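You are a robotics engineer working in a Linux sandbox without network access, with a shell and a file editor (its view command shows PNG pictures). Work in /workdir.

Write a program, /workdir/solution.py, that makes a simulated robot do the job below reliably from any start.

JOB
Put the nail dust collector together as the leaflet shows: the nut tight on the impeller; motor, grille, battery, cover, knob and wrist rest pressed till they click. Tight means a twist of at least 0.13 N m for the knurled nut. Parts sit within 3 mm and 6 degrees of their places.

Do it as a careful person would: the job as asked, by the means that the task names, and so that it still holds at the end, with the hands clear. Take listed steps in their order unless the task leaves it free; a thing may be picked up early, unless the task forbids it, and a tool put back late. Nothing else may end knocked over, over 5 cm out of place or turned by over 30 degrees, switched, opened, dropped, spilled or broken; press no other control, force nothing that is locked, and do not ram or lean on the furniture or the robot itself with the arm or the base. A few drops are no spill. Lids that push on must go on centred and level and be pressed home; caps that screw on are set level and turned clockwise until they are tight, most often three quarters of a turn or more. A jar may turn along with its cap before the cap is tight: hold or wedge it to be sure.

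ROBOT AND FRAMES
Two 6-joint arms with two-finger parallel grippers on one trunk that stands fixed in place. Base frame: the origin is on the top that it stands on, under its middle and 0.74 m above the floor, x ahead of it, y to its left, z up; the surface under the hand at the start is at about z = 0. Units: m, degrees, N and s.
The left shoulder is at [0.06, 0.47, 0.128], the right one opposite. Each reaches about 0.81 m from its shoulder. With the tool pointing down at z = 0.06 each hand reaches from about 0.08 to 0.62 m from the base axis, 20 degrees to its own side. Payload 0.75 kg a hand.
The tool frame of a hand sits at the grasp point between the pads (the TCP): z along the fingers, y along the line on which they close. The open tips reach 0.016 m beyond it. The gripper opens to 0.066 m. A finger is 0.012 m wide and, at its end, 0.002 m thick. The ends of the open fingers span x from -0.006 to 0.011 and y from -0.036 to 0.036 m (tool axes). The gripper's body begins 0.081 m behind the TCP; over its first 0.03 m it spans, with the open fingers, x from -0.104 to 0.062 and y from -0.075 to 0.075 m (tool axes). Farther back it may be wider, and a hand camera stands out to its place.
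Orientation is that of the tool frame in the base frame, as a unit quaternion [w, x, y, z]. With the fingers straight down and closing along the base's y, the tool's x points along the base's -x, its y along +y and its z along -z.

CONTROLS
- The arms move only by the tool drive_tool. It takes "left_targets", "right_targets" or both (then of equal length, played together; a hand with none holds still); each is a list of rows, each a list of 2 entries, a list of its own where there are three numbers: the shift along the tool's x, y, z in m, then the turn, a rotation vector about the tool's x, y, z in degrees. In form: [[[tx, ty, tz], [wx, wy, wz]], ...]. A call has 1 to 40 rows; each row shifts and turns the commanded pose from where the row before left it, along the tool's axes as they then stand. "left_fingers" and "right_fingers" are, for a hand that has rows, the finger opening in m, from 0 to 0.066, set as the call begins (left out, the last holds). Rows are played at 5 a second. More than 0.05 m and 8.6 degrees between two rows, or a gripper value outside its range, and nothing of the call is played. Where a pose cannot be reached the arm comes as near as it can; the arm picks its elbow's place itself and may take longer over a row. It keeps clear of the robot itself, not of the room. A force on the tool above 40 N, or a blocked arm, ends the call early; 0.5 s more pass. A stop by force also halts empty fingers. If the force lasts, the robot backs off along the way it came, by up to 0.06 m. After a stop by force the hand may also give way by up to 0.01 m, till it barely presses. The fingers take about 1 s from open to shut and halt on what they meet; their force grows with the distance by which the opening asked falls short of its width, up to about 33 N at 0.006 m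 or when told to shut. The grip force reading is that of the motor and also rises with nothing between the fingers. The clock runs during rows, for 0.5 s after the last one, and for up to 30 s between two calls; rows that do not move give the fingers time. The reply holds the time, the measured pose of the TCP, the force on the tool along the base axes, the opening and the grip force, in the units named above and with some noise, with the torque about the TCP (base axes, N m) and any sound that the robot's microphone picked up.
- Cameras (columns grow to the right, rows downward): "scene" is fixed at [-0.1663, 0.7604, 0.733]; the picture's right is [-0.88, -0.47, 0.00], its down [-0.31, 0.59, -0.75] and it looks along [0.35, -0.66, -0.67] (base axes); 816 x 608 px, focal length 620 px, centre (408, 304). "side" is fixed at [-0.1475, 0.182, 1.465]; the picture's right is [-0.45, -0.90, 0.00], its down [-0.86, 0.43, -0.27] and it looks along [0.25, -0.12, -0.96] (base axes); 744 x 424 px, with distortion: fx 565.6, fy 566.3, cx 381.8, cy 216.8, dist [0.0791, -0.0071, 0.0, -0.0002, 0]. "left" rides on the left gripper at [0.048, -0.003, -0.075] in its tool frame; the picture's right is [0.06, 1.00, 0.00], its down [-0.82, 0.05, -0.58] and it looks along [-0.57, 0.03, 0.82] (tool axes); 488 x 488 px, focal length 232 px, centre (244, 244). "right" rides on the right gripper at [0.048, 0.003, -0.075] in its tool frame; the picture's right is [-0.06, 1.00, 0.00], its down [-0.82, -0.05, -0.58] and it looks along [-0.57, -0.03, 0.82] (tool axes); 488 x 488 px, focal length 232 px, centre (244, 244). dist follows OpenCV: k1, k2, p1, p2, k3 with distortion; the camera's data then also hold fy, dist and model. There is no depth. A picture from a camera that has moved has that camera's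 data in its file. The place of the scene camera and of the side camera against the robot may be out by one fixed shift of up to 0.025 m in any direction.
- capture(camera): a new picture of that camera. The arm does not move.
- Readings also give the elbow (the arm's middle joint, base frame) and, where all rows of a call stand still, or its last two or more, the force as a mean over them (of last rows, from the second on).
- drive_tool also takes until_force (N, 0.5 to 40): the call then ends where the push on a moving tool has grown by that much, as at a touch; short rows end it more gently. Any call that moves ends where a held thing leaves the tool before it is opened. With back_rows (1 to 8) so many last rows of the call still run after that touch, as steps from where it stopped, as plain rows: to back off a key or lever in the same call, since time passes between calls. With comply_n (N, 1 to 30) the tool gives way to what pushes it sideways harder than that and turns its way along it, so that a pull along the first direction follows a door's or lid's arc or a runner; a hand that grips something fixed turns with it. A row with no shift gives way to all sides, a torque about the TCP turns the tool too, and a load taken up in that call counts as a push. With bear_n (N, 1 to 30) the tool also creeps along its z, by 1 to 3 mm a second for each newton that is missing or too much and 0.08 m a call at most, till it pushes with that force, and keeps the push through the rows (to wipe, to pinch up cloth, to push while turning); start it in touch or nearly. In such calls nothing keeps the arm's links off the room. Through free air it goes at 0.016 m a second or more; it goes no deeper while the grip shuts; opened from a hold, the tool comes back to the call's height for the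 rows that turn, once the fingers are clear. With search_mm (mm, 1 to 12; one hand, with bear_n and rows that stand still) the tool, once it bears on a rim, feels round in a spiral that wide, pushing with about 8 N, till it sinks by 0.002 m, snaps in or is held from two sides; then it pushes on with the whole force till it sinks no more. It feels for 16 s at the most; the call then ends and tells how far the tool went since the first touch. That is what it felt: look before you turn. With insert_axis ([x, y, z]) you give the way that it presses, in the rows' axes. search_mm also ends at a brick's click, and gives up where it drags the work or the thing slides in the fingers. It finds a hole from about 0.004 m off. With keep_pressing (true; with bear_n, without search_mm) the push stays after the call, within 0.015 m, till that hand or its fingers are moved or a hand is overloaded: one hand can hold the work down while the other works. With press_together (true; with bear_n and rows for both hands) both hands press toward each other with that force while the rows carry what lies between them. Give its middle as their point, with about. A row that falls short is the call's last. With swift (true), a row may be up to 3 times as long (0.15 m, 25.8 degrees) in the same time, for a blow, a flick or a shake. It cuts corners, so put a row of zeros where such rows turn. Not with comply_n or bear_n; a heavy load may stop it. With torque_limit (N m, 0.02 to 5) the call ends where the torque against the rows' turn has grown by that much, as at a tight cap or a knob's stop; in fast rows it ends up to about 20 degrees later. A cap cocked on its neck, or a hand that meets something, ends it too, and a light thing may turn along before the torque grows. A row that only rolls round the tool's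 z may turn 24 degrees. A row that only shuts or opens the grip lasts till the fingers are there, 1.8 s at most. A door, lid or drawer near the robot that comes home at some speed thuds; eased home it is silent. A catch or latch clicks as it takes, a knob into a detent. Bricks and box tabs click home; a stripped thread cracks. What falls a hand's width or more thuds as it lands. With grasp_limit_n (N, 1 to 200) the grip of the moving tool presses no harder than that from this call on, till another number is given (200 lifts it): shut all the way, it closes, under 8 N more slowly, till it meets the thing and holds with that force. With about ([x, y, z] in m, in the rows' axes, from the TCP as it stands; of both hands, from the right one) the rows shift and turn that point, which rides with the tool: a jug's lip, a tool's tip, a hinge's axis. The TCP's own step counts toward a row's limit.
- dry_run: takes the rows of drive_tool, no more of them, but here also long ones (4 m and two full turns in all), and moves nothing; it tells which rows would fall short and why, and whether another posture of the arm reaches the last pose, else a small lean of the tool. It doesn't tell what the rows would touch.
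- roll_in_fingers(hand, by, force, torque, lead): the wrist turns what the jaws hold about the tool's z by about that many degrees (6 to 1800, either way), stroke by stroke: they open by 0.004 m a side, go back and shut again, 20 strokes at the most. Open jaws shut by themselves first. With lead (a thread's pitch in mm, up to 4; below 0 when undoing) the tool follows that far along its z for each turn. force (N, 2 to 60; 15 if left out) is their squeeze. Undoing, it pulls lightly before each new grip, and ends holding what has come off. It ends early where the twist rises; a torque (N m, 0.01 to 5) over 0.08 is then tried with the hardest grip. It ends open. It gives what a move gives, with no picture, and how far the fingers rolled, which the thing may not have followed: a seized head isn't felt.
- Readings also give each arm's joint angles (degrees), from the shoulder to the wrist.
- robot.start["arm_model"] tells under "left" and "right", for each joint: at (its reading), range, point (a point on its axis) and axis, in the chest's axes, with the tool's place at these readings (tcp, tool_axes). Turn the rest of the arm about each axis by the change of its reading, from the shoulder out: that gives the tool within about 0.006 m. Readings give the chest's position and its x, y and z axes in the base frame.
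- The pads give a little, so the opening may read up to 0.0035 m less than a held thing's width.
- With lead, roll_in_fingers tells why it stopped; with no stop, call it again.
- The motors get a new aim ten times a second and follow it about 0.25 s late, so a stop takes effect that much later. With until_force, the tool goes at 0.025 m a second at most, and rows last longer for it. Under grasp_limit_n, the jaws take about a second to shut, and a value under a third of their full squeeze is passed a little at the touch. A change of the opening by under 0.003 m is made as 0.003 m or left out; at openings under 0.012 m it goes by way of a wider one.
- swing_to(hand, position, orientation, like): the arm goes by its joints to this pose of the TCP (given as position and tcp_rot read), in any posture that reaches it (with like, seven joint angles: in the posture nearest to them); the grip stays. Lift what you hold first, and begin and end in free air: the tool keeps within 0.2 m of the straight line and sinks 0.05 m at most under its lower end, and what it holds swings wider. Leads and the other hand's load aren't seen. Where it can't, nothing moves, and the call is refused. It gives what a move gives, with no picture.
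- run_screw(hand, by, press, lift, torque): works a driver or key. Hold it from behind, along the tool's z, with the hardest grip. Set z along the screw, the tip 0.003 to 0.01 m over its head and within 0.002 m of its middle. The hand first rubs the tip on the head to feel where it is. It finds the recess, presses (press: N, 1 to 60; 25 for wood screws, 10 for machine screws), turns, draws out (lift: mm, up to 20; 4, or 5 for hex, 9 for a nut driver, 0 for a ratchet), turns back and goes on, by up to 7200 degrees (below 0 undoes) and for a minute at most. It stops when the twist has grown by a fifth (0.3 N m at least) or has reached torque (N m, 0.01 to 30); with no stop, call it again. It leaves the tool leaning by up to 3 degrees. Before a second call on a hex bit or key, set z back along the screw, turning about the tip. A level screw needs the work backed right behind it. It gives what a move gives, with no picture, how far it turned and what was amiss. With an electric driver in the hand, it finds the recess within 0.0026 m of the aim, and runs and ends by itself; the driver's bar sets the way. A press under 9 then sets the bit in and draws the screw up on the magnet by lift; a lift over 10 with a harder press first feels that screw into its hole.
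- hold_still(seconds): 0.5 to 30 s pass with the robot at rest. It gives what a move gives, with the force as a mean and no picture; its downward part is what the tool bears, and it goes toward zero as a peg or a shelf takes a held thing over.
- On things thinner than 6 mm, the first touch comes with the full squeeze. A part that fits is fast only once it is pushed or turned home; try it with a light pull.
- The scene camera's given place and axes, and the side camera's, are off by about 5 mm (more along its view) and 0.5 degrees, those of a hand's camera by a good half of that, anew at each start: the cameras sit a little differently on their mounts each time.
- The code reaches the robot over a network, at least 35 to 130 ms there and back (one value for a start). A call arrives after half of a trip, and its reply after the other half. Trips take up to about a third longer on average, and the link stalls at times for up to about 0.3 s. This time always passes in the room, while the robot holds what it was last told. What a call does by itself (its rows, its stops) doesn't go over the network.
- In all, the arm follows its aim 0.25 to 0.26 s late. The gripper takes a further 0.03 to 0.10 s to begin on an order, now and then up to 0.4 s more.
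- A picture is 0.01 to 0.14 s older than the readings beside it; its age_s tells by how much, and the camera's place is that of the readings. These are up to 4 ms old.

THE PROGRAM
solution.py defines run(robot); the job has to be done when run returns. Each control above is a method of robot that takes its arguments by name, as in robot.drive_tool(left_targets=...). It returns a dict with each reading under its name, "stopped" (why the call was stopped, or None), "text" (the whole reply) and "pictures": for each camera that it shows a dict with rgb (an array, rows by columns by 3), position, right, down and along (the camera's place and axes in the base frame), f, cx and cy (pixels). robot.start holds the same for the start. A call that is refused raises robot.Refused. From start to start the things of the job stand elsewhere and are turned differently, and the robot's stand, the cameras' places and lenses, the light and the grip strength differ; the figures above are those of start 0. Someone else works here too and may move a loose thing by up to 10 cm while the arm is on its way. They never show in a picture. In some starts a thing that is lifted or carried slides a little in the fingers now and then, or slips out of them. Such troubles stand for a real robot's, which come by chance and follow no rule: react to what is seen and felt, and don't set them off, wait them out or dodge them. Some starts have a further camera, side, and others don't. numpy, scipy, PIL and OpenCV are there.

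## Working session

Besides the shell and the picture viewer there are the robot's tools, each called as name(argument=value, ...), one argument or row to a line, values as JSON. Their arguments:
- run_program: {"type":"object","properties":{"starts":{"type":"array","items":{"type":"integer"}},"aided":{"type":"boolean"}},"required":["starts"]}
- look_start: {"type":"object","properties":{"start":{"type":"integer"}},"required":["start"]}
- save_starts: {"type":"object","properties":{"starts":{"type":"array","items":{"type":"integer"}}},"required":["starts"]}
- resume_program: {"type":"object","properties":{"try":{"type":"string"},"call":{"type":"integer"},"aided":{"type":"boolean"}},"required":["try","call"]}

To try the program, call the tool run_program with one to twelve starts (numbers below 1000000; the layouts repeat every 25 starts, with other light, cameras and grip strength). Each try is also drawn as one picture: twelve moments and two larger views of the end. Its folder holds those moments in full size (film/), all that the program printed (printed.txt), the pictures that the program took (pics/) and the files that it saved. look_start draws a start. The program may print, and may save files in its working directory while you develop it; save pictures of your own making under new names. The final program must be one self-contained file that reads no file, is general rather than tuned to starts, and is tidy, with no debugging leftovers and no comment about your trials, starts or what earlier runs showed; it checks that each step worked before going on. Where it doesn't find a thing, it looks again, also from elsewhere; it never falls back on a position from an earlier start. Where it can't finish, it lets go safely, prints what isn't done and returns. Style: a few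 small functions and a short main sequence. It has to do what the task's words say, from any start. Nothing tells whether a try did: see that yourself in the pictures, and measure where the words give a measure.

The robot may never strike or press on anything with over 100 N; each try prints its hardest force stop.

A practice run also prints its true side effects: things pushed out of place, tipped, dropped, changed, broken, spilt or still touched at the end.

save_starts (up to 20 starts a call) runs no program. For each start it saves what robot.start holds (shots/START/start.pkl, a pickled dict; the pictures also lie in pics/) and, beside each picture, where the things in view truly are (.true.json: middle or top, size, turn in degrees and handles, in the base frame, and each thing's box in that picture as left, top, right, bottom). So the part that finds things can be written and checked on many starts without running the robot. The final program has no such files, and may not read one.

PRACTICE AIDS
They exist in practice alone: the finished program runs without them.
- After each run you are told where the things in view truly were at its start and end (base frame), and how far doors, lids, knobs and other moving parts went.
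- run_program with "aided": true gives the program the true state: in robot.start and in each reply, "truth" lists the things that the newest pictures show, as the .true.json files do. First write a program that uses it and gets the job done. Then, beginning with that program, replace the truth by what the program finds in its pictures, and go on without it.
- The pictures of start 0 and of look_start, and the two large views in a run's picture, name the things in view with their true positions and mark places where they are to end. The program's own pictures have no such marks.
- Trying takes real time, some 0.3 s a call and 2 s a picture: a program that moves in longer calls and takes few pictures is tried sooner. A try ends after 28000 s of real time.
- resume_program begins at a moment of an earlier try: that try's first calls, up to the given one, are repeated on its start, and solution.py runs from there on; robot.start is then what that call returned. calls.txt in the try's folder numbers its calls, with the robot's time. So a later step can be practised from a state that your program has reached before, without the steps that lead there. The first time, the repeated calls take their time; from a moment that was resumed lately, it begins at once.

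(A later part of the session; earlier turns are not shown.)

```bash
cd /workdir; cat src/c*.py src/d*.py
```

```text
# ---------------------------------------------------------------- arms

JOINTS = [0, 1, 3, 4, 5, 6]
BAND = np.array([0.28, 0.45, 0.3, 0.15, 0.18, 0.15]) * DEG
RUN_UP = np.array([0.9, -1.8, -1.6, 1.4, 1.4, 1.4]) * DEG
STILL = [[0, 0, 0], [0, 0, 0]]
OPEN, TIPS, PUSH = 66.0, 15.5, 12.0


class Failure(Exception):
    """A step that did not work."""


class GiveUp(Exception):
    """Something that another try would not mend."""


def camera_pose(picture):
    axes = Rotation.from_matrix(np.c_[picture["right"], picture["down"], picture["along"]])
    return pose(np.array(picture["position"]) * 1000, axes.as_matrix())


class Arm:
    """One arm. A joint truly stands at its reading plus an offset, and trails its aim by
    a bias and by the dead band of its friction; both are allowed for in every move."""

    def __init__(self, robot, side):
        self.robot, self.side, self.heard = robot, side, ""
        model, chest = robot.start["arm_model"][side], np.array(robot.start["chest position"])
        self.q0 = np.radians(model["at"])[JOINTS]
        self.limits = np.radians(model["range"])[JOINTS]
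        self.pivots = (np.array(model["point"])[JOINTS] + chest) * 1000
        self.axes = np.array([axis / norm(axis) for axis in np.array(model["axis"])[JOINTS]])
        rotation = Rotation.from_matrix(np.transpose(model["tool_axes"])).as_matrix()
        self.tool0 = pose((model["tcp"] + chest) * 1000, rotation)
        self.mount = inv(self.tool0) @ camera_pose(robot.start["pictures"][side])
        self.offset, self.bias = np.zeros(6), np.zeros(6)
        self.hue = self.load = self.grip = None
        self.read(robot.start)
        self.aim = self.q.copy()

    @property
    def tool(self):
        return self.forward(self.q + self.offset)

    def chain(self, q):
        """The tool's pose at these joint angles, and its Jacobian."""
        link, axes, pivots = np.eye(4), [], []
        for axis, pivot, angle in zip(self.axes, self.pivots, q - self.q0):
            axes.append(link[:3, :3] @ axis)
            pivots.append(apply(link, pivot))
            rotation = cv2.Rodrigues(axis * angle)[0]
            link = link @ pose(pivot - rotation @ pivot, rotation)
        tool = link @ self.tool0
        return tool, np.c_[np.cross(axes, tool[:3, 3] - np.array(pivots)), axes].T

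    def forward(self, q):
        return self.chain(q)[0]

    def inverse(self, goal, q):
        """The joint angles near q that put the tool at the goal, or None."""
        for _ in range(30):
            tool, jacobian = self.chain(q)
            error = gap(tool, goal)
            if np.abs(error / spread(0.003, 0.001)).max() < 1:
                return q
            step = np.linalg.solve(jacobian.T @ jacobian + 1e-5 * np.eye(6), jacobian.T @ error)
            q = q + step * min(1, 0.5 / np.abs(step).max())
        return None

    def bearing(self, point):
        return heading(point[:2] - self.pivots[0, :2])

    def posture(self, goal):
        """Joint readings that reach the goal well within the arm's limits, or None."""
        wrist = apply(goal, -200 * Z)
        if not 170 < norm(wrist - self.pivots[1]) < 598:
            return None
        q = np.radians([0.0, 0, 80, 0, 90, 0])
        q[0] = (self.bearing(wrist) - self.bearing(self.forward(q)[:3, 3])) * DEG * self.axes[0, 2]
        tool, jacobian = self.chain(q)
        q[5] = gap(tool, goal)[3:] @ jacobian[3:, 5]
        q = self.inverse(goal, q)
        if q is None:
            return None
        q = (q - self.offset + np.pi) % (2 * np.pi) - np.pi
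        inside = (q > self.limits[:, 0] + 4 * DEG).all() and (q < self.limits[:, 1] - 4 * DEG).all()
        return q if inside and abs(q[3]) < 100 * DEG and q[4] > 12 * DEG else None

    def read(self, reply):
        w, x, y, z = reply[self.side + "_tcp_rot"]
        tool = pose(np.array(reply[self.side + "_position"]) * 1000, Rotation.from_quat([x, y, z, w]).as_matrix())
        angles = np.radians(reply[self.side + "_joint angles"])[JOINTS]
        q = self.inverse(tool, angles)
        self.q = angles if q is None else q
        self.opening = reply[self.side + "_width"] * 1000
        self.squeeze, self.torque = reply[self.side + "_grip_force"], reply[self.side + "_wrist_torque"][2]
        self.heard += reply.get("heard") or ""
        self.force, self.reply = np.array(reply[self.side + "_ft_force"]), reply  #dev

    def drive(self, rows, opening=None, **options):
        """Plays rows and tells whether they ran to their end. Unless they feel for something, they have to."""
        feeling = bool(options)
        options[self.side + "_targets"] = rows
        if opening is not None:
            options[self.side + "_fingers"] = float(np.clip(opening, 0, OPEN)) / 1000
        reply = self.robot.drive_tool(**options)
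        self.read(reply)
        if not reply["stopped"] and "out of reach" not in reply["text"]:
            return True
        self.aim = self.q.copy()
        if feeling:
            return False
        if self.load and "left the tool" in (reply["stopped"] or ""):
            self.lose()
        raise Failure(f"the {self.side} arm was held up")

    def lose(self):
        self.load.place = self.load = None
        raise Failure("it slipped out of the fingers")

    def play(self, aims, rest=1, **options):
        """Leads the commanded pose through these joint aims."""
        poses = [self.forward(aim) for aim in [self.aim, *aims]]
        steps = [untwist(inv(a) @ b) for a, b in zip(poses, poses[1:])]
        rows = [[(step[:3] / 1000).tolist(), (step[3:] / DEG).tolist()] for step in steps] + [STILL] * rest
        self.aim = aims[-1]
        return all(self.drive(rows[k:k + 40], **options) for k in range(0, len(rows), 40))

    def follow(self, path, learn=1.0, **options):
        """Takes the joints through these readings and learns so much of their bias from it."""
        aims, aim, last, way = [], self.q + self.bias, self.q, np.zeros(6)
        for q in path:
            moving = np.abs(q - last) > 0.01 * DEG
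            way = np.where(moving, np.sign(q - last), way)
            aim = np.where(moving, q + self.bias + way * BAND, aim)
            last = np.where(moving, q, last)
            aims.append(aim)
        swept = np.ptp([self.q, *path], axis=0) > 2.5 * BAND
        if not self.play(aims, **options):
            return False
        miss = path[-1] - self.q
        bias = np.clip(self.bias + learn * miss * (swept | (np.abs(miss) > 2 * BAND)), -1.2 * DEG, 1.2 * DEG)
        self.aim, self.bias = self.aim + bias - self.bias, bias
        return True

    def trace(self, tools, **options):
        """Takes the tool through these poses."""
        q, path = self.q + self.offset, []
        for tool in tools:
            q = self.inverse(tool, q)
            if q is None:
                raise Failure(f"it is out of the {self.side} arm's reach")
            path.append(q - self.offset)
        return self.follow(path, **options)

    def ramp(self, start, end, stride=32):
        """Joint readings from start to end, one a row, eased in and out."""
        poses = [self.forward(q) for q in np.linspace(start, end, 9)]
        steps = np.array([gap(a, b) for a, b in zip(poses, poses[1:])])
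        rows = 8 * max(norm(steps[:, :3], axis=1).max() / stride, norm(steps[:, 3:], axis=1).max() / DEG / 7)
        speed = np.r_[0.3, 0.7, np.ones(int(rows)), 0.6, 0.3, 0.1] if rows > 1 else np.array([0.7, 0.3])
        return [start + share * (end - start) for share in np.cumsum(speed) / speed.sum()]

    def straight(self, goal, stride=12, **options):
        """Moves the tool along a straight line."""
        start, step = self.tool, gap(self.tool, goal)
        speed = np.r_[0.5, np.ones(int(max(norm(step[:3]) / stride, norm(step[3:]) / DEG / 4))), 0.6, 0.35, 0.2, 0.1]
        self.trace([pose(start[:3, 3] + share * step[:3], (twist(share * step) @ start)[:3, :3])
                    for share in np.cumsum(speed) / speed.sum()], **options)

    def levers(self, grip):
        """The Jacobian of the frame at grip in the tool."""
        tool, jacobian = self.chain(self.q + self.offset)
        jacobian[:3] += np.cross(jacobian[3:].T, tool[:3, :3] @ grip[:3, 3]).T
        return jacobian

    def settle(self, goal, near, grip=np.eye(4), over=0.0):
        """Brings the frame at grip so high over the goal that the shoulder alone would lower it there.

        Gives the number of steps that it took.
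        """
        for steps in range(12):
            jacobian = self.levers(grip)
            swing = jacobian[:, 1] / jacobian[2, 1]
            error = gap(self.tool @ grip, goal) + over * swing
            rest = error - error[2] * swing
            if norm(error[:3]) > 12 or norm(error[3:]) > 4 * DEG:
                self.straight(at(z=over) @ goal @ inv(grip))
            elif norm(rest[:2]) > 2 + near or abs(error[2]) > 1.5 + near or norm(rest[3:5]) > (0.6 + near / 2) * DEG:
                self.nudge(np.linalg.solve(jacobian, error))
            elif norm(rest[:2]) > near or abs(rest[5]) > 0.7 * near * DEG:
                step = np.linalg.solve(jacobian[[0, 1, 5], 3:], rest[[0, 1, 5]])
                self.shake(np.r_[0, 0, 0, step * (np.abs(step) > 0.17 * near * DEG)])
            else:
                break
        return steps

    def shake(self, step):
        """A finer step still: the joints swing to and fro and come to rest in the middle of their dead band."""
        goal, moving = self.q + step, step != 0
        self.play([goal + self.bias + swing * DEG * moving for swing in (1.3, -1.1, 0.9, -0.7, 0.5, -0.3, 0)])
        self.bias = self.bias + 0.4 * moving * (goal - self.q)

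    def dip(self, depth):
        """Lowers the tool by the shoulder alone, so that no other joint slips."""
        step = np.eye(6)[1] * depth / -self.levers(np.eye(4))[2, 1]
        self.follow([self.q + share * step for share in (0.3, 0.6, 0.85, 1)], 0)

    def nudge(self, step):
        """A step so small that the joints would stick: they take a run-up from above."""
        self.follow([self.q + step + share * RUN_UP * (step != 0) for share in (1, 0.75, 0.5, 0.3, 0.15, 0.05, 0)], 0.6)

    def downward(self):
        """The way to shift the aim so that the soft joints push straight down: it leans inward."""
        return (at(yaw=self.bearing(self.tool[:3, 3])) @ turn(Y, 5))[:3, :3] @ -Z

    def press(self, force, **options):
        """Bears down; a stop on force then takes the push off."""
        way = self.tool[:3, :3].T @ self.downward()
        if self.drive([STILL] * 15, bear_n=force, insert_axis=way.tolist(), **options):
            self.drive([[(way * 0.004).tolist(), [0, 0, 0]]] * 10, until_force=0.5)

    @property
    def rolled(self):
        """How many degrees clockwise from the middle of its range the hand stands."""
        return np.sign(self.tool0[:3, 2] @ self.axes[5]) * self.q[5] / DEG

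    def roll(self, degrees):
        """Rolls the hand alone, clockwise."""
        rows = int(abs(degrees) / 22) + 1
        self.aim = self.aim + np.eye(6)[5] * np.sign(self.tool0[:3, 2] @ self.axes[5]) * degrees * DEG
        self.drive([[[0, 0, 0], [0, 0, degrees / rows]]] * rows)

    def wind(self, centre, degrees, **options):
        """Turns the hand clockwise round the upright through a point, and keeps pushing down."""
        pushed, start = pose(centre + PUSH * self.downward()), pose(-centre) @ self.tool
        angles = np.linspace(0, degrees, int(degrees / 7.5) + 2)
        return self.trace([pushed @ turn(Z, -angle) @ start for angle in angles], learn=0, rest=2, **options)

    def relax(self):
        self.follow([self.q], 0)

    def fingers(self, opening):
        self.drive([STILL] * 6, opening)

    def look(self):
        reply = self.robot.capture(camera=self.side)
        self.heard += reply.get("heard") or ""
        return View(self, reply["pictures"][self.side])


# ---------------------------------------------------------------- seeing

FINGER = np.array([(16.9, 21.9, -28.5), (8.75, 0.07, 15.5), (-1.6, 0, 15.5), (-26.3, 6.9, -52.5)])
STEPS = np.r_[1:10, 10:40:2, 40:140:3]


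def sample(image, pixels, blend=cv2.INTER_LINEAR):
    pixels = np.asarray(pixels, np.float32)
    return cv2.remap(image, pixels[..., 0], pixels[..., 1], blend)


class View:
    """A picture of a hand camera with the posture that it was taken in."""

    def __init__(self, arm, picture):
        self.arm, self.q, self.opening = arm, arm.q.copy(), arm.opening
        self.focal, self.centre = picture["f"], np.array([picture["cx"], picture["cy"]]) - 0.5
        self.rgb = picture["rgb"].astype(np.float32)
        self.soft = cv2.GaussianBlur(self.rgb, (0, 0), 0.7)
        self.light = cv2.GaussianBlur((self.rgb / 255) ** 2.2, (0, 0), 0.7)
        red, green, blue = cv2.split(np.log(self.soft + 6))
        self.tint = np.dstack([red - green, blue - green, green])
        rows, columns = np.indices(red.shape)
        rays = np.dstack([columns - self.centre[0], rows - self.centre[1], 0 * red + self.focal])
        self.rays = np.float32(rays / norm(rays, axis=2, keepdims=True))
        self.free = self.mask()

    @property
    def tool(self):
        return self.arm.forward(self.q + self.arm.offset)

    @property
    def camera(self):
        return self.tool @ self.arm.mount

    def project(self, points):
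        """Pixels of points that are given in the camera's frame."""
        return points[..., :2] / np.maximum(points[..., 2:], 1) * self.focal + self.centre

    def mask(self):
        """1 where the picture is clear of its border and of the fingers."""
        free = np.zeros(self.rgb.shape[:2], np.uint8)
        free[3:-12, 3:-3] = 1
        for side in (1, -1):
            corners = (FINGER + Y * self.opening / 2) * (1, side, 1)
            back, top, tip, inner = self.project(apply(inv(self.arm.mount), corners))
            knee = top + (back - top) * min(1, (15 + self.opening ** 2 / 60) / (back - top)[1])
            foot = tip + 2 * (inner - tip)
            corners = np.int32([knee, top, tip, foot, foot + (side * 600, 0), knee + (side * 600, 0)])
            cv2.fillPoly(free, [corners], 0)
            cv2.polylines(free, [corners], True, 0, 7)
        return free.astype(np.float32)

    def normals(self, samples):
        pixels = self.project(samples[:, :3])
        along = self.project(samples[:, :3] + 0.1 * samples[:, 3:]) - pixels
        along /= norm(along, axis=1, keepdims=True) + 1e-9
        return pixels, along[:, ::-1] * (1, -1)

    def profile(self, image, pixels, normals, steps, blend=cv2.INTER_LINEAR):
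        """The change of colour across edges, at these steps along their normals."""
        spots = pixels[:, None] + normals[:, None] * steps[..., None]
        along = normals[:, None, ::-1] * (-1.5, 1.5)
        values = sum(sample(image, spots + k * along, blend) for k in (-1, 0, 1)) / 3
        return values[:, 2:] - values[:, :-2]

    def edges(self, samples, reach, faint):
        """For edge samples in the camera's frame: the edges found, their normals and weights."""
        pixels, normals = self.normals(samples)
        steps = np.arange(-reach - 1, reach + 1.1, 0.5)
        change = norm(self.profile(self.soft, pixels, normals, steps[None]), axis=2) / np.sqrt(3)
        peaks = change[:, 1:-1] * (change[:, 1:-1] >= np.maximum(np.maximum(change[:, 2:], change[:, :-2]), faint))
        best = (np.sqrt(peaks) * np.exp(-1.4 * (steps[2:-2] / reach) ** 2)).argmax(1)
        strength, offset = peaks[np.arange(len(peaks)), best], steps[2:-2][best]
        for _ in range(2):
            slope = self.profile(self.light, pixels, normals, offset[:, None] + np.arange(-2, 3), cv2.INTER_CUBIC)
            a, b, c = (slope * slope[:, 1:2]).sum(2).T
            offset = offset + np.clip(0.5 * (a - c) / np.minimum(a - 2 * b + c, -1e-9), -0.7, 0.7)
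        return pixels + normals * offset[:, None], normals, np.minimum(strength, 12) / 12

    def grain(self, blur):
        """A map of the direction of the edges, as the cosine and sine of twice its angle."""
        u, v = (cv2.Sobel(self.soft, cv2.CV_32F, *order, scale=1 / 8) for order in ((1, 0), (0, 1)))
        uu, vv, uv = (u * u).mean(2), (v * v).mean(2), (u * v).mean(2)
        weight = self.free / np.sqrt((uu + vv + 4) * (uu + vv + 60))
        return cv2.GaussianBlur(np.dstack([(uu - vv) * weight, 2 * uv * weight]), (0, 0), blur)

    def visible(self, shape, place, others=()):
        """The edge samples of a shape that neither it, the others nor the fingers hide."""
        camera = self.camera
        samples = shape.outline(apply(inv(place), camera[:3, 3]))
        samples = samples[sample(self.free, self.project(apply(inv(camera) @ place, samples[None, :, :3])))[0] > 0.9]
        if not len(samples):
            return samples
        points = apply(place, samples[:, :3])
        rays = camera[:3, 3] - points
        trail = points[:, None] + (rays / norm(rays, axis=1, keepdims=True))[:, None] * STEPS[:, None]
        seen = shape.distance(apply(inv(place), trail)).min(1) > -0.1
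        for other, other_place in others:
            if other.distance(apply(inv(other_place), trail[::8, ::4])).min() < 30:
                seen &= other.distance(apply(inv(other_place), trail[:, 3:])).min(1) > 1.2
        return samples[seen]


def refine(view, samples, frame, slack, x, reaches, faint=2.0):
    """Draws edge samples, given in a frame, onto the picture's edges by a twist x of that frame.

    Gives the twist and the share of the samples that came to lie on an edge.
    """
    to_camera = inv(view.camera) @ frame
    for reach in reaches:
        found, normals, weight = view.edges(moved(to_camera @ twist(x), samples), reach, faint)
        noise = 0.3 + 0.15 * reach ** 1.3
        for _ in range(4):
            local = apply(twist(x), samples[:, :3])
            points = apply(to_camera, local)
            miss = ((view.project(points) - found) * normals).sum(1)
            depth = np.maximum(points[:, 2:], 1)
            pull = np.c_[normals, -(normals * points[:, :2]).sum(1) / depth[:, 0]] * view.focal / depth
            pull = pull @ to_camera[:3, :3]
            jacobian = np.c_[pull, np.cross(local - x[:3], pull)]
            weighted = jacobian.T * weight / (noise ** 2 + (2 * miss) ** 2)
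            x = x - np.linalg.solve(weighted @ jacobian + np.diag(slack ** -2), weighted @ miss + x / slack ** 2)
    return x, np.mean(np.sqrt(weight) * np.exp(-(miss / 0.9) ** 2))


def guesses(view, samples, frame, slack, count):
    """The few distinct twists within the slack that put most samples on edges."""
    to_camera = inv(view.camera) @ frame
    twists = np.random.default_rng(0).uniform(-2, 2, (2000, 6)) * slack
    turned = Rotation.from_rotvec(twists[:, 3:]).as_matrix() @ samples[:, :3].T
    pixels = view.project(apply(to_camera, turned.transpose(0, 2, 1) + twists[:, None, :3]))
    u, v = view.normals(moved(to_camera, samples))[1].T
    score = (sample(view.grain(1.5), pixels) * np.c_[u * u - v * v, 2 * u * v]).sum((1, 2))
    for _ in range(count):
        best = score.argmax()
        yield twists[best]
        score[norm(pixels - pixels[best], axis=2).mean(1) < 3] = -np.inf


def fit(view, shape, frame, slack, body=np.eye(4), others=(), enough=0.25):
    """Fits a shape that lies near frame @ body; the slack is along the frame's axes.

    Gives its pose and how well it matches, from 0 to 1; less if not enough of its edges show.
    """
    samples = moved(body, view.visible(shape, frame @ body, others))
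    if len(samples) < 12:
        return frame @ body, 0.0
    starts = [np.zeros(6), *guesses(view, samples, frame, slack, 4)]
    x = max((refine(view, samples, frame, slack, x, (6, 4, 3, 2)) for x in starts), key=lambda r: r[1])[0]
    samples = moved(body, view.visible(shape, frame @ twist(x) @ body, others))
    if len(samples) < 12:
        return frame @ body, 0.0
    x, match = refine(view, samples, frame, slack, x, (3, 2, 2))
    return frame @ twist(x) @ body, match * min(1, len(samples) / len(shape.edges) / enough)


def fit_mount(view):
    """Finds where the camera truly sits on the hand, from the open fingers in its picture."""
    half = np.vstack([line(*FINGER[:2], 20)[5:-1], line(*FINGER[1:3], 7)[2:-2], line(*FINGER[2:], 20)[1:-4]])
    half[:, 1] += view.opening / 2
    samples = moved(inv(view.arm.mount), np.r_[half, half * (1, -1, 1, 1, -1, 1)])
    x, match = refine(view, samples, view.camera, spread(3, 0.3), np.zeros(6), (22, 16, 10, 6, 4, 3, 2), faint=6)
    return view.arm.mount @ inv(twist(x)), match
```

```bash
cd /workdir; cat src/e*.py src/f*.py
```

```text
# ---------------------------------------------------------------- finding

CELL = 2.0
TABLE = ((260, 0), (440, 680))
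Found = namedtuple("Found", "place match sure")


def trust(view):
    """How much each pixel tells about the table: most when it is near and straight below."""
    camera = np.float32(view.camera)
    steep = np.maximum(-cv2.transform(view.rays, camera[2:3, :3]) - 0.4, 0)
    return view.free * (steep * 300 / camera[2, 3]) ** 2


def from_above(view, image, z, area):
    """The image laid onto a level plane; rows run along x and columns along y."""
    (x, y), (a, b) = area
    to_camera = inv(view.camera) @ at(x - a, y - b, z)
    lens = np.c_[np.eye(3)[:, :2] * view.focal, (*view.centre, 1)]
    warp = lens @ (to_camera[:3, [1, 0, 3]] * (CELL, CELL, 1))
    return cv2.warpPerspective(image, warp, (int(2 * b / CELL), int(2 * a / CELL)),
                               flags=cv2.WARP_INVERSE_MAP | cv2.INTER_LINEAR)


def table_hue(views):
    """The table's colour in these pictures of one camera: the commonest there."""
    hues = np.vstack([view.tint[trust(view) > 0.05][::7, :2] for view in views])
    hue = np.percentile(hues, 35, axis=0)
    for _ in range(10):
        hue = hues[norm(hues - hue, axis=1) < 0.06].mean(0)
    return hue


def likeness(view, colour):
    """From 0 to 1, how well each pixel fits the colour."""
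    some = view.tint[::4, ::4][view.free[::4, ::4] > 0]
    table = norm(some[:, :2] - view.arm.hue, axis=1) < 0.06
    zero = (*view.arm.hue, np.median(some[table if table.sum() > 20 else ..., 2]))
    result = 1
    for channel, origin, (low, high), blur in zip(cv2.split(view.tint), zero, colour, (0.08, 0.08, 0.8)):
        channel = channel - np.float32(origin)
        result = result * np.clip(0.5 + np.minimum(channel - low, high - channel) / blur, 0, 1)
    return result


def stencils(thing, lie, yaw):
    """The thing's plan and a ring round it, each with a sum of 1."""
    half = int(thing.shape.radius / CELL) + 12
    steps = np.arange(-half, half + 1) * CELL
    points = np.dstack(np.meshgrid(steps, steps, np.mean(lie.levels), indexing="ij"))
    points = apply(inv(at(yaw=yaw) @ lie.pose), points)
    outer = np.min([distance(solid, points) for solid in thing.shape.solids], 0)
    plan = np.all([outer < 0] + [distance(blank, points) > 0 for blank in thing.shape.blanks], 0)
    ring = (outer > 1.5) & (outer < 10)
    return np.float32(plan / plan.sum()), np.float32(ring / ring.sum())


def candidates(views, thing, lie, area, others, height=0):
    """Places in the area where the thing's colour fills its plan, the best first, with their scores."""
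    seen = weight = 0
    for view in views:
        image = np.dstack([likeness(view, thing.colour), trust(view)])
        low, high = (from_above(view, image, height + z, area) for z in lie.levels)
        like, trusted = cv2.split(np.minimum(low, high))
        seen, weight = seen + like * trusted, weight + trusted
    maps = np.dstack([seen, weight]) / (weight[..., None] + 0.01)
    yaws = np.arange(0, max(lie.period, 1), 10)
    score = []
    for yaw in yaws:
        plan, ring = (cv2.filter2D(maps, -1, stencil, borderType=cv2.BORDER_CONSTANT)
                      for stencil in stencils(thing, lie, yaw))
        score.append(plan[..., 0] / (plan[..., 1] * 0.7 + 0.3) - (ring[..., 0] + 0.02) / (ring[..., 1] + 0.02))
    score = np.array(score)
    points = np.dstack([*np.indices(weight.shape), 0 * weight]) * CELL + np.r_[np.subtract(*area), height + 7]
    for shape, place in others:
        score[:, shape.distance(apply(inv(place), points)) < 6] = 0
    while score.max() > 0.12:
        k, *cell = np.unravel_index(score.argmax(), score.shape)
        spot = points[*cell]
        yield at(*spot[:2], height, yaws[k]), score[k, *cell]
        alike = np.abs((yaws - yaws[k] + lie.period / 2) % max(lie.period, 1) - lie.period / 2) < 35
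        score[alike[:, None, None] & (norm(points - spot, axis=2) < 10 + thing.shape.radius / 2)] = 0


def best_view(views, shape, place, others):
    """The view that shows most of the shape from near and from above."""
    def worth(view):
        ray = view.camera[:3, 3] - place[:3, 3]
        return len(view.visible(shape, place, others)) * (ray[2] / norm(ray)) ** 2 / norm(ray)
    return max(sorted(views, key=lambda view: norm(view.camera[:2, 3] - place[:2, 3]))[:10], key=worth)


def locate(views, thing, area, others, heights=(0,)):
    """Finds the thing, lying at one of these heights, by its colour and then by its edges."""
    best = Found(None, 0.0, 0.0)
    for lie, height in itertools.product(thing.lies, heights):
        slack = spread((4, 4, 4), (5, 5, 5)) if height else spread((4, 4, 2), (0.5, 0.5, 5))
        for frame, score in itertools.islice(candidates(views, thing, lie, area, others, height), 2 if height else 6):
            if score * 0.8 > best.sure:
                view = best_view(views, thing.shape, frame @ lie.pose, others)
                place, match = fit(view, thing.shape, frame, slack, lie.pose, others)
                best = max(best, Found(place, match, score * match ** 2), key=lambda found: found.sure)
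    return best


# ---------------------------------------------------------------- the bench

FIXTURES = fixture_shape(), np.eye(4)
CARRY = 105
PARK = (0, 260, 290, 10)
SURVEY = [PARK, (45, 260, 290, 10), (90, 260, 290, 10), (95, 330, 280, -18), (62, 350, 280, -16), (25, 350, 280, -12)]
GAZES = [(260, 0, 25), (220, 60, 0), (180, 0, 0), (220, -60, 10), (200, -10, 35)]
BY_SIZE = "leaflet filter impeller grille rest battery nut cover knob motor".split()


def hand_points(opening):
    """Balls that fill the hand, in the tool's frame: rows of a centre and a radius."""
    finger = [(0, 1, 14.5, 1), (7.5, 1, 14.5, 1), (-3, 4, -5, 5), (7, 4, -5, 5), (-10, 11, -28, 10), (7, 11, -28, 10),
              (-17, 16, -52, 12), (13, 16, -52, 12), (-3, 14, -68, 14)]
    half = [(x, y + opening / 2, z, r) for x, y, z, r in finger] + [(10, 59, -89, 19), (-10, 59, -89, 19), (-3, 30, -89, 19), (-92, 12, -115, 20)]
    stem = [(48, 0, -90, 14), (-60, 0, -130, 18), (-8, 0, -115, 34), (0, 0, -155, 38), (0, 0, -200, 38)]
    return np.vstack([half, np.multiply(half, (1, -1, 1, 1)), stem])


def level(place):
    return at(*place[:2, 3], 0, heading(place[:, 0]))


class Bench:
    """The arms and what is known about the things on the table."""

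    def __init__(self, robot):
        self.arms = [Arm(robot, side) for side in ("left", "right")]
        self.things = {thing.name: thing for thing in kit()}
        self.housing = self.things["housing"]
        self.fitted, self.shunned, self.lost = {}, [], False

    def obstacles(self, *left_out):
        """Shapes and poses of the fixtures and of all known things but these."""
        for name, seat in self.fitted.items():
            self.things[name].place = self.housing.place @ seat
        return [FIXTURES] + [(thing.shape, thing.place) for thing in self.things.values()
                             if thing.place is not None and thing.name not in left_out]

    def click_due(self, thing):
        """Whether the thing has yet to snap in, or something has popped out again."""
        heard = "".join(arm.heard for arm in self.arms)
        return thing.clicks + heard.count("pop") > heard.count("snap")

    def clearance(self, tools, balls, *left_out):
        """For each pose of the tool and each of these balls on it, how far it keeps from the obstacles."""
        points = np.array([apply(tool, balls[:, :3]) for tool in tools])
        gaps = [shape.distance(apply(inv(place), points)) for shape, place in self.obstacles(*left_out)]
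        return np.min(gaps, 0) - balls[:, 3]

    # ---- moving

    def station(self, arm, bearing, radius, height, tilt):
        inward = -np.sign(arm.pivots[0, 1])
        return arm.posture(at(*arm.pivots[0, :2], 0, inward * bearing) @ at(radius, 0, height) @ turn(Y, tilt) @ DOWN)

    def park(self, arm):
        q = self.station(arm, *PARK)
        if np.abs(q - arm.q).max() > 3 * DEG:
            self.travel(arm, q)

    def make_way(self, arm):
        self.park(self.arms[1 - self.arms.index(arm)])

    def travel(self, arm, q, opening=None):
        """Goes to a posture by the first route that keeps clear, or else by the clearest."""
        def raised(q):
            higher = arm.posture(at(z=50) @ arm.forward(q + arm.offset))
            return q if higher is None else higher

        def drawn_in(q):
            return np.r_[q[0], self.station(arm, 0, 330, 230, 0)[1:5], q[5]]

        def room(path):
            tools = [arm.forward(q + arm.offset) for q in path]
            floor = [(apply(tool, balls[:, :3])[:, 2] - balls[:, 3]).min() for tool in tools]
            gaps = np.minimum(self.clearance(tools, balls, arm.load and arm.load.name).min(1), floor)
            return min(0, gaps.min() - min(22, gaps[0] - 2, gaps[-1] - 2))

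        balls = hand_points(max(arm.opening, opening or 0))
        if arm.load:
            corners = apply(arm.grip, arm.load.shape.edges[::4, :3])
            balls = np.r_[balls, np.c_[corners, np.ones(len(corners))]]
        start, end = (arm.q, raised(arm.q)), (raised(q), q)
        routes = [(arm.q, q), (*start, *end), (arm.q, drawn_in(arm.q), drawn_in(q), q),
                  (*start, drawn_in(arm.q), drawn_in(q), *end)]
        paths = [[step for leg in zip(route, route[1:]) for step in arm.ramp(*leg)] for route in routes]
        arm.follow(max(paths, key=room), opening=opening)

    # ---- looking

    def scan(self, arm, shift):
        """Pictures of the arm's half of the table; with a shift, from other places."""
        views = []
        self.make_way(arm)
        for bearing, radius, height, tilt in SURVEY:
            self.travel(arm, self.station(arm, bearing - 9 * shift, radius - 15 * shift, height, tilt), OPEN)
            views.append(arm.look())
        return views

    def behold(self, arm, gazes):
        """Pictures of the housing from these distances and sides; the hand leans as far as it needs to."""
        self.make_way(arm)
        for far, spin, least in gazes:
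            point, inward = self.housing.place[:3, 3] + 69 * Z, -np.sign(arm.pivots[0, 1])
            for lean in range(least, 60, 5):
                tool = at(*point, arm.bearing(point)) @ turn(Y, -lean) @ turn(Z, spin * inward) @ DOWN
                tool = tool @ at(0.186 * far - 48, 0, 75 - 0.983 * far)
                q = arm.posture(tool)
                if q is not None and tool[2, 3] > 130 and self.clearance([tool], hand_points(OPEN)).min() > 30:
                    self.travel(arm, q, OPEN)
                    yield arm.look()
                    break

    def calibrate(self, sightings):
        """Finds the joints' offsets that make all sightings of the housing agree; tells whether they do."""
        start = level(sightings[0][0].camera @ sightings[0][1])

        def errors(x):
            self.housing.place = start @ at(x[0], x[1], 0, x[2])
            for arm, offset in zip(self.arms, x[3:].reshape(2, 6)):
                arm.offset = offset * DEG
            misses = [untwist(inv(self.housing.place) @ view.camera @ seen) for view, seen in sightings]
            return np.r_[(misses / spread(0.6, 0.2)).ravel(), x[3:] / np.tile([1.2, 0.6, 0.6, 3, 3, 3], 2)]

        misses = errors(least_squares(errors, np.zeros(15), loss="soft_l1").x)[:-12].reshape(-1, 6)
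        note("misses", misses=misses)  #dev
        return np.percentile(norm(misses[:, :3], axis=1), 75) < 5

    def sight(self, view):
        """The housing's pose in the frame of a camera whose own pose is still rough, or None."""
        arm, area = view.arm, (self.housing.place[:2, 3], (180, 180))
        known = arm.offset
        for roll, pitch in sorted(itertools.product((0, 3.5, -3.5), repeat=2), key=norm):
            arm.offset = known + np.radians([0, 0, 0, roll, pitch, 0])
            for frame, _ in itertools.islice(candidates([view], self.housing, self.housing.lies[0], area, ()), 4):
                place, match = fit(view, self.housing.shape, frame @ at(z=50), spread(4, (1.5, 1.5, 3)), at(z=-50))
                if match > 0.5:
                    place, match = fit(view, self.housing.shape, place @ at(z=50), spread(2, 1.5), at(z=-50))
                if match > 0.7:
                    return inv(view.camera) @ place
        arm.offset = known
        return None

    def learn_arms(self):
        """Sights the housing with both hands; gives the pictures if they tell the arms' errors."""
        sightings, agreed = [], False
        for arm in self.arms:
            for view in self.behold(arm, GAZES):
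                if (seen := self.sight(view)) is not None:
                    sightings.append((view, seen))
                    agreed = self.calibrate(sightings)
        enough = all(sum(view.arm is arm for view, _ in sightings) > 1 for arm in self.arms)
        return [view for view, _ in sightings if agreed and enough]

    def get_bearings(self):
        """Looks over the table, learns the arms' errors on the housing and finds the parts."""
        for shift in range(3):
            views = []
            for arm in self.arms:
                scan = self.scan(arm, shift)
                arm.mount, arm.hue = np.median([fit_mount(view)[0] for view in scan], 0), table_hue(scan)
                views += scan
            self.housing.place = next(candidates(views, self.housing, self.housing.lies[0], TABLE, [FIXTURES]), [None])[0]
            if self.housing.place is not None and (near := self.learn_arms()):
                return self.take_stock(views + near)
        raise GiveUp("the housing is nowhere to be seen")

    def take_stock(self, views):
        """Finds all loose things anew."""
        loose = [self.things[name] for name in BY_SIZE if name not in self.fitted]
        for thing in loose:
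            thing.place = None
        for thing in loose:
            area = ((500, 0), (250, 400)) if thing.name == "leaflet" else TABLE
            found = locate(views, thing, area, self.obstacles())
            thing.place = found.place if found.sure > 0.08 else None
```

```bash
cd /workdir; cat src/g*.py src/h*.py src/i*.py
```

```text
# ---------------------------------------------------------------- planning

Plan = namedtuple("Plan", "cost arm grip goal")
NO_PLAN = Plan(np.inf, None, None, None)
PLAY, HOVER = 10, 90
TILTS = (0, -12, 12, -24, 24, -36)
RIGHTING = [(0, -64, 14), (0, -79, 29), (0, -90, 40), (180, 49, 14), (180, 64, 29), (180, 77, 40)]


def upright(place):
    return place[2, 2] > 0.9


def aloft(place):
    """Whether a thing lies on something other than the table."""
    return place[2, 3] > (6 if upright(place) else 22)


def turns(period):
    return [at(yaw=yaw) for yaw in np.arange(0, 360, period or 15)]


def cheapest(plans):
    return min(plans, key=lambda plan: plan.cost, default=NO_PLAN)


def grip_on(tips):
    """The pose of a thing in the tool, from the pose of the middle of the fingertips on it."""
    return inv(tips @ DOWN @ at(-2.5, 0, -TIPS))


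class Planner:
    """Chooses the arm, the grip and the way for one thing."""

    def __init__(self, bench, thing):
        self.bench, self.thing, self.strains = bench, thing, {}

    def strain(self, arm, place, grip):
        """How awkward it is to hold the thing at this place and over it; infinite if it can't be done."""
        tool = place @ inv(grip)
        key = (arm.side, *np.round(tool[:3].ravel() + 0.0003, 2))
        if key not in self.strains:
            self.strains[key] = np.inf
            tools = [at(z=z) @ tool for z in np.linspace(0, CARRY - place[2, 3], 5)]
            q = arm.posture(tool)
            if q is not None and all(arm.posture(above) is not None for above in (tools[-1], tool @ at(z=-HOVER))):
                balls = hand_points(self.thing.width + PLAY)
                gaps = self.bench.clearance(tools + [tool @ at(z=-HOVER)], balls, self.thing.name)
                if gaps.min() > 0.5:
                    squeeze = max(0, 3 - gaps[:, balls[:, 3] > 6].min() / 5) ** 2
                    stretch = max(0, norm(apply(tool, -200 * Z) - arm.pivots[1]) - 530) / 60
                    failed = sum(norm(gap(tool, other) / spread(20, 20)) < 1 for other in self.bench.shunned)
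                    self.strains[key] = squeeze + stretch + 2 * failed + (q[5] / 2) ** 2 + q[3] ** 2
        return self.strains[key]

    def best(self, start, goals, grips, extra):
        picks = [(extra + self.strain(arm, start, grip), arm, grip) for arm in self.bench.arms for grip in grips]
        return cheapest(Plan(cost + self.strain(arm, goal, grip), arm, grip, goal)
                        for cost, arm, grip in picks if cost < np.inf for goal in goals)

    def carry(self, start, goals, tilts, shifts):
        """The best plan with the hand tilted, and shifted along the thing, by one of these amounts."""
        thing, plan = self.thing, NO_PLAN
        for tilt, shift in itertools.product(tilts, shifts):
            if (extra := abs(tilt) / 12 + abs(shift) / 15) < plan.cost:
                tips = at(shift, 0, thing.grip + 5 * abs(np.sin(tilt * DEG)))
                grips = [grip_on(tips @ spin @ turn(Y, tilt)) for spin in turns(0 if thing.round else 180)]
                plan = cheapest([plan, self.best(start, goals, grips, extra)])
        return plan

    def seat(self, start):
        thing = self.thing
        goals = [level(self.bench.housing.place) @ thing.seat @ spin for spin in turns(thing.lies[-1].period)]
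        return self.carry(start, goals, (0,) if thing.name == "nut" else TILTS, (0,))

    def move(self, start, spot):
        return self.carry(start, [spot @ spin for spin in turns(30)], TILTS, (0,) if self.thing.round else (0, 22, -22))

    def tip(self, start, spot, ways):
        """The best plan to take a thing that lies on its side to the spot, leaning in one of these ways."""
        plans = []
        for yaw, tilt, lean in ways:
            foot = -apply(turn(Y, lean), self.thing.shape.edges[:, :3])[:, 2].min()
            goals = [spot @ spin @ at(z=foot) @ turn(Y, lean) for spin in turns(30)]
            grip = grip_on(at(z=5, yaw=yaw) @ turn(Y, tilt) @ at(z=-7))
            plans.append(self.best(start, goals, [grip], lean / 15))
        return cheapest(plans)

    def right(self, start, spot):
        return self.tip(start, spot, RIGHTING)

    def shift(self, start, spot):
        return self.tip(start, spot, [(yaw, tilt + side, 94) for yaw, side in ((0, -94), (180, 94)) for tilt in (0, -20, 20)])

    def free_spots(self):
        """Clear places on the table, those on the thing's way to the housing first."""
        spots = np.array([(x, y, 8) for x in range(-60, 440, 25) for y in range(-450, 451, 25)], float)
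        room = self.bench.clearance([pose(spot) for spot in spots], np.zeros((1, 4)), self.thing.name)[:, 0]
        way = norm(spots - self.thing.place[:3, 3], axis=1) + 0.7 * norm(spots - self.bench.housing.place[:3, 3], axis=1)
        order = np.argsort(way - 3 * np.minimum(room, 80))
        return [at(*spots[k, :2]) for k in order if room[k] > self.thing.shape.radius + 25]

    def via(self, first, then):
        """The best plan of the first kind to a free spot from which there is one of the second kind."""
        plans = []
        for spot in self.free_spots()[:60]:
            plan = first(self.thing.place, spot)
            if plan.cost < np.inf and (onward := then(plan.goal).cost) < np.inf:
                plans.append(plan._replace(cost=plan.cost + onward + 0.1 * len(plans)))
            if len(plans) == 5:
                break
        return cheapest(plans)

    def next_leg(self):
        """The next plan on the thing's way, and whether it ends at its seat."""
        start = self.thing.place
        if upright(start) and not aloft(start) and (plan := self.seat(start)).cost < np.inf:
            return plan, True
        plan = self.via(self.move if upright(start) else self.right, lambda goal: self.seat(level(goal)))
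        if plan.cost == np.inf and not upright(start):
            plan = self.via(self.shift, lambda goal: self.right(goal, level(goal)))
        if plan.cost == np.inf:
            raise GiveUp("no hand can get at it")
        return plan, False


# ---------------------------------------------------------------- handling

def measure(bench, thing, view, shift, degrees):
    """Corrects the place of a loose thing from a picture; tells whether it is there."""
    lie = thing.lies[-1 if upright(thing.place) else 0]
    frame, tilt = thing.place @ inv(lie.pose), degrees
    if not aloft(thing.place):
        frame, tilt = at(z=frame[2, 3]) @ level(frame), 0.3
    slack = spread((shift, shift, shift / 2), (tilt, tilt, degrees))
    place, match = fit(view, thing.shape, frame, slack, lie.pose, bench.obstacles(thing.name))
    note("measure", name=thing.name, place=place, prior=thing.place, match=match)  #dev
    if match > 0.42:
        thing.place = place
    return match > 0.42


def watch_load(arm, view):
    """Checks that the hand still holds its load and learns how that lies in it."""
    thing, frame = arm.load, view.tool @ at(2.5, 0, 12)
    if arm.opening < thing.width - 6:
        arm.lose()
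    body = inv(frame) @ view.tool @ arm.grip
    place, match = fit(view, thing.shape, frame, spread((1.5, 0.4, 1.5), (0.6, 1.5, 1.5)), body)
    if match < 0.6:
        wider = fit(view, thing.shape, frame, spread((3, 0.5, 3), (1, 4, 3)), body)
        place, match = wider if wider[1] > match + 0.1 else (place, match)
    note("load", name=arm.load.name, grip=inv(view.tool) @ place, prior=arm.grip, match=match, opening=arm.opening)  #dev
    if match < 0.33:
        raise Failure("it lies askew in the fingers")
    arm.grip = inv(view.tool) @ place


def watch_housing(bench, view, seat):
    """Measures the housing's pose as it seems from this hand, unless the load hides it."""
    housing, arm, centre = bench.housing, view.arm, at(*seat[:2, 3], 60)
    others = bench.obstacles("housing", "leaflet", arm.load and arm.load.name)[1:]
    others += [(arm.load.shape, view.tool @ arm.grip)] if arm.load else []
    shown = len(view.visible(housing.shape, housing.place, others))
    for least, slack in ((35, spread(2.5, (0.7, 0.7, 1.5))), (70, spread((6, 6, 3), (0.7, 0.7, 3)))):
        if shown < least:
            note("hidden", shown=shown)  #dev
            return
        place, match = fit(view, housing.shape, level(housing.place) @ centre, slack, inv(centre), others, 0.1)
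        note("housing", place=place, prior=housing.place, match=match, shown=shown)  #dev
        if match > 0.5:
            housing.place, bench.lost = place, False
            return
    bench.lost = True
    raise Failure("the housing is not where it was")


def search(bench, thing):
    """Looks over the table and into the housing, from other places each time, till that and the thing are found."""
    housing = bench.housing
    for shift in range(3):
        views, near = [view for arm in bench.arms for view in bench.scan(arm, shift)], []
        found = locate(views, housing, TABLE, [FIXTURES])
        if found.match > 0.4:
            housing.place = level(found.place)
        bench.take_stock(views)
        for arm in bench.arms:
            near += bench.behold(arm, GAZES[shift:shift + 2])
        for view in near:
            with suppress(Failure):
                watch_housing(bench, view, at())
        if thing.place is None:
            found = locate(near, thing, (housing.place[:2, 3], (160, 160)), bench.obstacles(), range(11, 85, 9))
            note("aloft", name=thing.name, place=found.place, match=found.match, sure=found.sure)  #dev
            thing.place = found.place if found.match > 0.42 else None
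        if thing.place is not None and not bench.lost:
            return
    raise GiveUp("the housing is lost" if bench.lost else "it is nowhere to be seen")


def approach(bench, thing):
    """Brings a hand over the thing; gives the plan for it and whether that ends at its seat."""
    for _ in range(5):
        if thing.place is None or bench.lost:
            search(bench, thing)
        planned = thing.place
        plan, last = Planner(bench, thing).next_leg()
        bench.make_way(plan.arm)
        bench.travel(plan.arm, plan.arm.posture(thing.place @ inv(plan.grip) @ at(z=-HOVER)), OPEN)
        view = plan.arm.look()
        if not measure(bench, thing, view, 4, 4):
            found = locate([view], thing, (thing.place[:2, 3], (140, 140)), bench.obstacles(thing.name))
            thing.place = found.place if found.sure > 0.12 else None
        elif norm(gap(planned, thing.place) / spread(9, 9)) < 1:
            return plan, last
    raise Failure("it does not stay where it is seen")


def pick(bench, thing, plan):
    """Takes the thing, with a look before each step, and lifts it."""
    arm, top = plan.arm, apply(thing.place, thing.shape.edges[:, :3])[:, 2].max()
    tool = thing.place @ inv(plan.grip)
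    bench.shunned.append(tool)
    back = at(z=(top + 10 - apply(tool, TIPS * Z)[2]) / tool[2, 2])
    arm.straight(tool @ back, opening=thing.width + PLAY)
    if not measure(bench, thing, arm.look(), 2, 2):
        raise Failure("it has been moved")
    tool = thing.place @ inv(plan.grip)
    tool = at(z=max(0, 1.8 - apply(tool, TIPS * Z)[2])) @ tool
    arm.settle(tool @ back, 1.0)
    arm.straight(tool, 8)
    if not measure(bench, thing, arm.look(), 1.5, 1.5):
        raise Failure("it has been moved")
    grip = inv(arm.tool) @ thing.place
    note("pick", name=thing.name, err=gap(arm.tool, tool), tool=arm.tool)  #dev
    arm.fingers(0)
    arm.load, arm.grip = thing, at(0, -apply(grip, thing.grip * Z)[1], 0) @ grip
    watch_load(arm, arm.look())
    bench.shunned.pop()
    rise(arm)
    watch_load(arm, arm.look())


def rise(arm):
    """Lifts the hand straight up till it, or its load, is at the height for carrying."""
    height = (arm.tool @ (arm.grip if arm.load else at(z=TIPS + 25)))[2, 3]
    if height < CARRY - 5:
        arm.straight(at(z=CARRY - height) @ arm.tool, 15)


def carry(bench, plan):
    arm = plan.arm
    bench.travel(arm, arm.posture(at(z=CARRY - plan.goal[2, 3]) @ plan.goal @ inv(plan.grip)))


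def let_go(arm):
    arm.load = None
    arm.fingers(arm.opening + PLAY + 2)


def set_down(plan):
    arm, thing = plan.arm, plan.arm.load
    foot = apply(plan.goal, thing.shape.edges[:, :3])[:, 2].min()
    arm.straight(at(z=20 - foot) @ plan.goal @ inv(arm.grip), 20)
    arm.straight(at(z=-1 - foot) @ plan.goal @ inv(arm.grip), 8, learn=0)
    thing.place = level(plan.goal) if plan.goal[2, 2] > 0.5 else plan.goal
    let_go(arm)
    arm.straight(arm.tool @ at(z=-HOVER), 20)


# ---------------------------------------------------------------- fitting

ORDER = "motor impeller nut filter grille battery cover knob rest".split()
SNUG, TIGHT = 0.1, 0.2


def watch(bench, arm, seat):
    """Looks at the load and the housing; gives the load's way from its seat."""
    view = arm.look()
    watch_load(arm, view)
    watch_housing(bench, view, seat)
    return gap(bench.housing.place @ seat, arm.tool @ arm.grip)


def enter(bench, arm, seat):
    """Tries the load on its guide at one spot after another, and then feels round for it."""
    thing, spots = arm.load, np.random.default_rng(0).normal(0, 0.8, (400, 2))
    mouth = seat @ at(z=thing.entry)
    watch(bench, arm, seat)
    arm.settle(bench.housing.place @ mouth, 1.5, arm.grip, 11)
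    for _ in range(4 if thing.clicks else 7):
        spot = spots[np.exp(-2 * norm(spots[:, None] - spots, axis=2) ** 2).sum(1).argmax()]
        for _ in range(2):
            watch(bench, arm, seat)
            if not arm.settle(at(*spot) @ bench.housing.place @ mouth, 0.5, arm.grip, 5):
                break
        arm.dip(gap(bench.housing.place @ mouth, arm.tool @ arm.grip)[2] + 7)
        way = watch(bench, arm, seat)
        note("tap", name=arm.load.name, way=way, spot=spot, force=arm.force)  #dev
        say("tap", (way[:3] - thing.entry * Z).round(1))  #dev
        if way[2] < thing.entry - 2:
            return
        spots = spots[norm(spots - way[:2], axis=1) > 0.6]
        arm.dip(-7)
    arm.settle(bench.housing.place @ mouth, 0.5, arm.grip, 5)
    arm.press(6, search_mm=2.5)
    say("search")  #dev
    if watch(bench, arm, seat)[2] > thing.entry - 2:
        bench.lost = True
        raise Failure("it does not go in")


def regrip(bench, arm, nut, seat):
    """Lets go of the nut, rolls the hand back and brings it down round the nut again."""
    arm.relax()
    if bench.click_due(nut):
        arm.fingers(0)
        arm.press(22)
    arm.fingers(nut.width + 16)
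    arm.straight(at(z=15) @ arm.tool)
    arm.roll(-160 - arm.rolled)
    watch_housing(bench, arm.look(), seat)
    foot = bench.housing.place @ seat
    tool = foot @ inv(grip_on(at(z=3, yaw=heading((inv(foot) @ arm.tool @ DOWN)[:, 0]))))
    for _ in range(3):
        arm.straight(tool, 6)
        note("stroke", name="nut", way=gap(tool, arm.tool))  #dev
        if norm(gap(tool, arm.tool)[:3] / (1.6, 1.6, 2.2)) < 1:
            break
        arm.straight(at(z=15) @ tool)


def tighten(arm, centre, idle):
    """Turns on in small steps; tells whether the twist, beyond the joint's idle reading, has come up to TIGHT."""
    arm.fingers(0)
    twists = []
    for _ in range(16):
        arm.wind(centre, 2.5)
        twists.append(arm.torque - idle)
        if np.mean(twists[-2:]) > TIGHT:
            break
    say("tighten", np.round(twists, 2), round(idle, 2), round(arm.opening, 1))  #dev
    return np.mean(twists[-2:]) > TIGHT * 0.85


def screw(bench, arm, seat):
    """Runs the nut down in long strokes and tightens it where they stall; the push keeps the motor seated."""
    nut, arm.load, idle = arm.load, None, []
    for stroke in range(14):
        free = arm.wind((bench.housing.place @ seat)[:3, 3], 160 - arm.rolled, torque_limit=SNUG)
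        say("w", round(arm.rolled), arm.torque, round(arm.opening), arm.heard[-3:])  #dev
        idle += [arm.torque] if free else []
        regrip(bench, arm, nut, seat)
        if free:
            arm.fingers(nut.width - 4.5 if stroke < 7 else 0)
        elif tighten(arm, (bench.housing.place @ seat)[:3, 3], np.median(idle or SNUG)):
            return arm.relax()
    raise GiveUp("it does not come tight")


def click(bench, arm, thing, hold):
    """Presses till the snap is heard: as the thing is held, then with the fingertips on its top."""
    for force in (18, 30):
        if bench.click_due(thing):
            arm.press(force)
            say("press", force)  #dev
    let_go(arm)
    for options in ({}, {"search_mm": 2}):
        if bench.click_due(thing):
            arm.straight(at(z=35) @ arm.tool)
            arm.fingers(12)
            arm.settle(at(z=30) @ hold, 1.5)
            arm.press(30, **options)
            say("poke", gap(hold, arm.tool)[:3].round(1))  #dev


def inspect(bench, arm, thing, seat):
    """Looks whether the thing sits in its place."""
    rise(arm)
    arm.fingers(OPEN)
    view = arm.look()
    thing.place = bench.housing.place @ seat
    watch_housing(bench, view, seat)
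    goal = bench.housing.place @ seat
    place, match = fit(view, thing.shape, goal, spread(1.5, 1.5), others=bench.obstacles(thing.name))
    way = gap(goal, place)
    note("after", name=thing.name, seat=seat, way=way, match=match, place=place)  #dev
    say("seen", way[:3].round(1), round(norm(way[3:]) / DEG), round(match, 2), arm.heard)  #dev
    if bench.click_due(thing) or match < 0.3 or norm(way[:3]) > 4:
        thing.place = place if match > 0.42 else None
        raise Failure("it does not sit in its place")
    bench.fitted[thing.name] = seat
    for arm in bench.arms:
        arm.heard = ""


def insert(bench, thing, plan):
    arm, seat = plan.arm, inv(level(bench.housing.place)) @ plan.goal
    checkpoint(bench, "over " + thing.name, goal=plan.goal, side=arm.side)  #dev
    enter(bench, arm, seat)
    if thing.name == "nut":
        screw(bench, arm, seat)
    else:
        arm.straight(at(z=-2 - gap(bench.housing.place @ seat, arm.tool @ arm.grip)[2]) @ arm.tool, 6, learn=0)
    click(bench, arm, thing, bench.housing.place @ seat @ inv(plan.grip))
    inspect(bench, arm, thing, seat)


def back_off(bench, way_out):
    """Brings the hand out into the open and its load back onto the table."""
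    arm = way_out.arm
    if arm.load is None and arm.squeeze > 5:
        let_go(arm)
    rise(arm)
    if arm.load:
        carry(bench, way_out)
        set_down(way_out)


def install(bench, thing):
    """Takes the thing to its seat leg by leg, and begins anew when a step fails."""
    for _ in range(8):
        way_out = None
        try:
            checkpoint(bench, thing.name)  #dev
            plan, last = approach(bench, thing)
            say("\n" + thing.name, plan.arm.side[0], round(plan.cost, 1), "" if last else "via", round(plan.arm.reply["time"]))  #dev
            way_out = plan._replace(goal=thing.place) if last else plan
            pick(bench, thing, plan)
            carry(bench, plan)
            if last:
                return insert(bench, thing, plan)
            watch_load(plan.arm, plan.arm.look())
            set_down(plan)
        except Failure as failure:
            print(f"Trouble with the {thing.name}: {failure}.")
            if way_out:
                with suppress(Failure):
                    back_off(bench, way_out)
    raise GiveUp("all tries failed")


def run(robot):
    bench = Bench(robot)
    try:
        bench.get_bearings()
        note("cal", o=[a.offset for a in bench.arms], m=[a.mount for a in bench.arms], H=bench.housing.place)  #dev
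        for name in ORDER:
            install(bench, bench.things[name])
    except (Failure, GiveUp, robot.Refused) as failure:
        print(f"Not done: {', '.join(name for name in ORDER if name not in bench.fitted)} ({failure}).")
    for arm in bench.arms:
        with suppress(Failure, robot.Refused):
            arm.fingers(arm.opening + PLAY)
            rise(arm)
            bench.park(arm)
```

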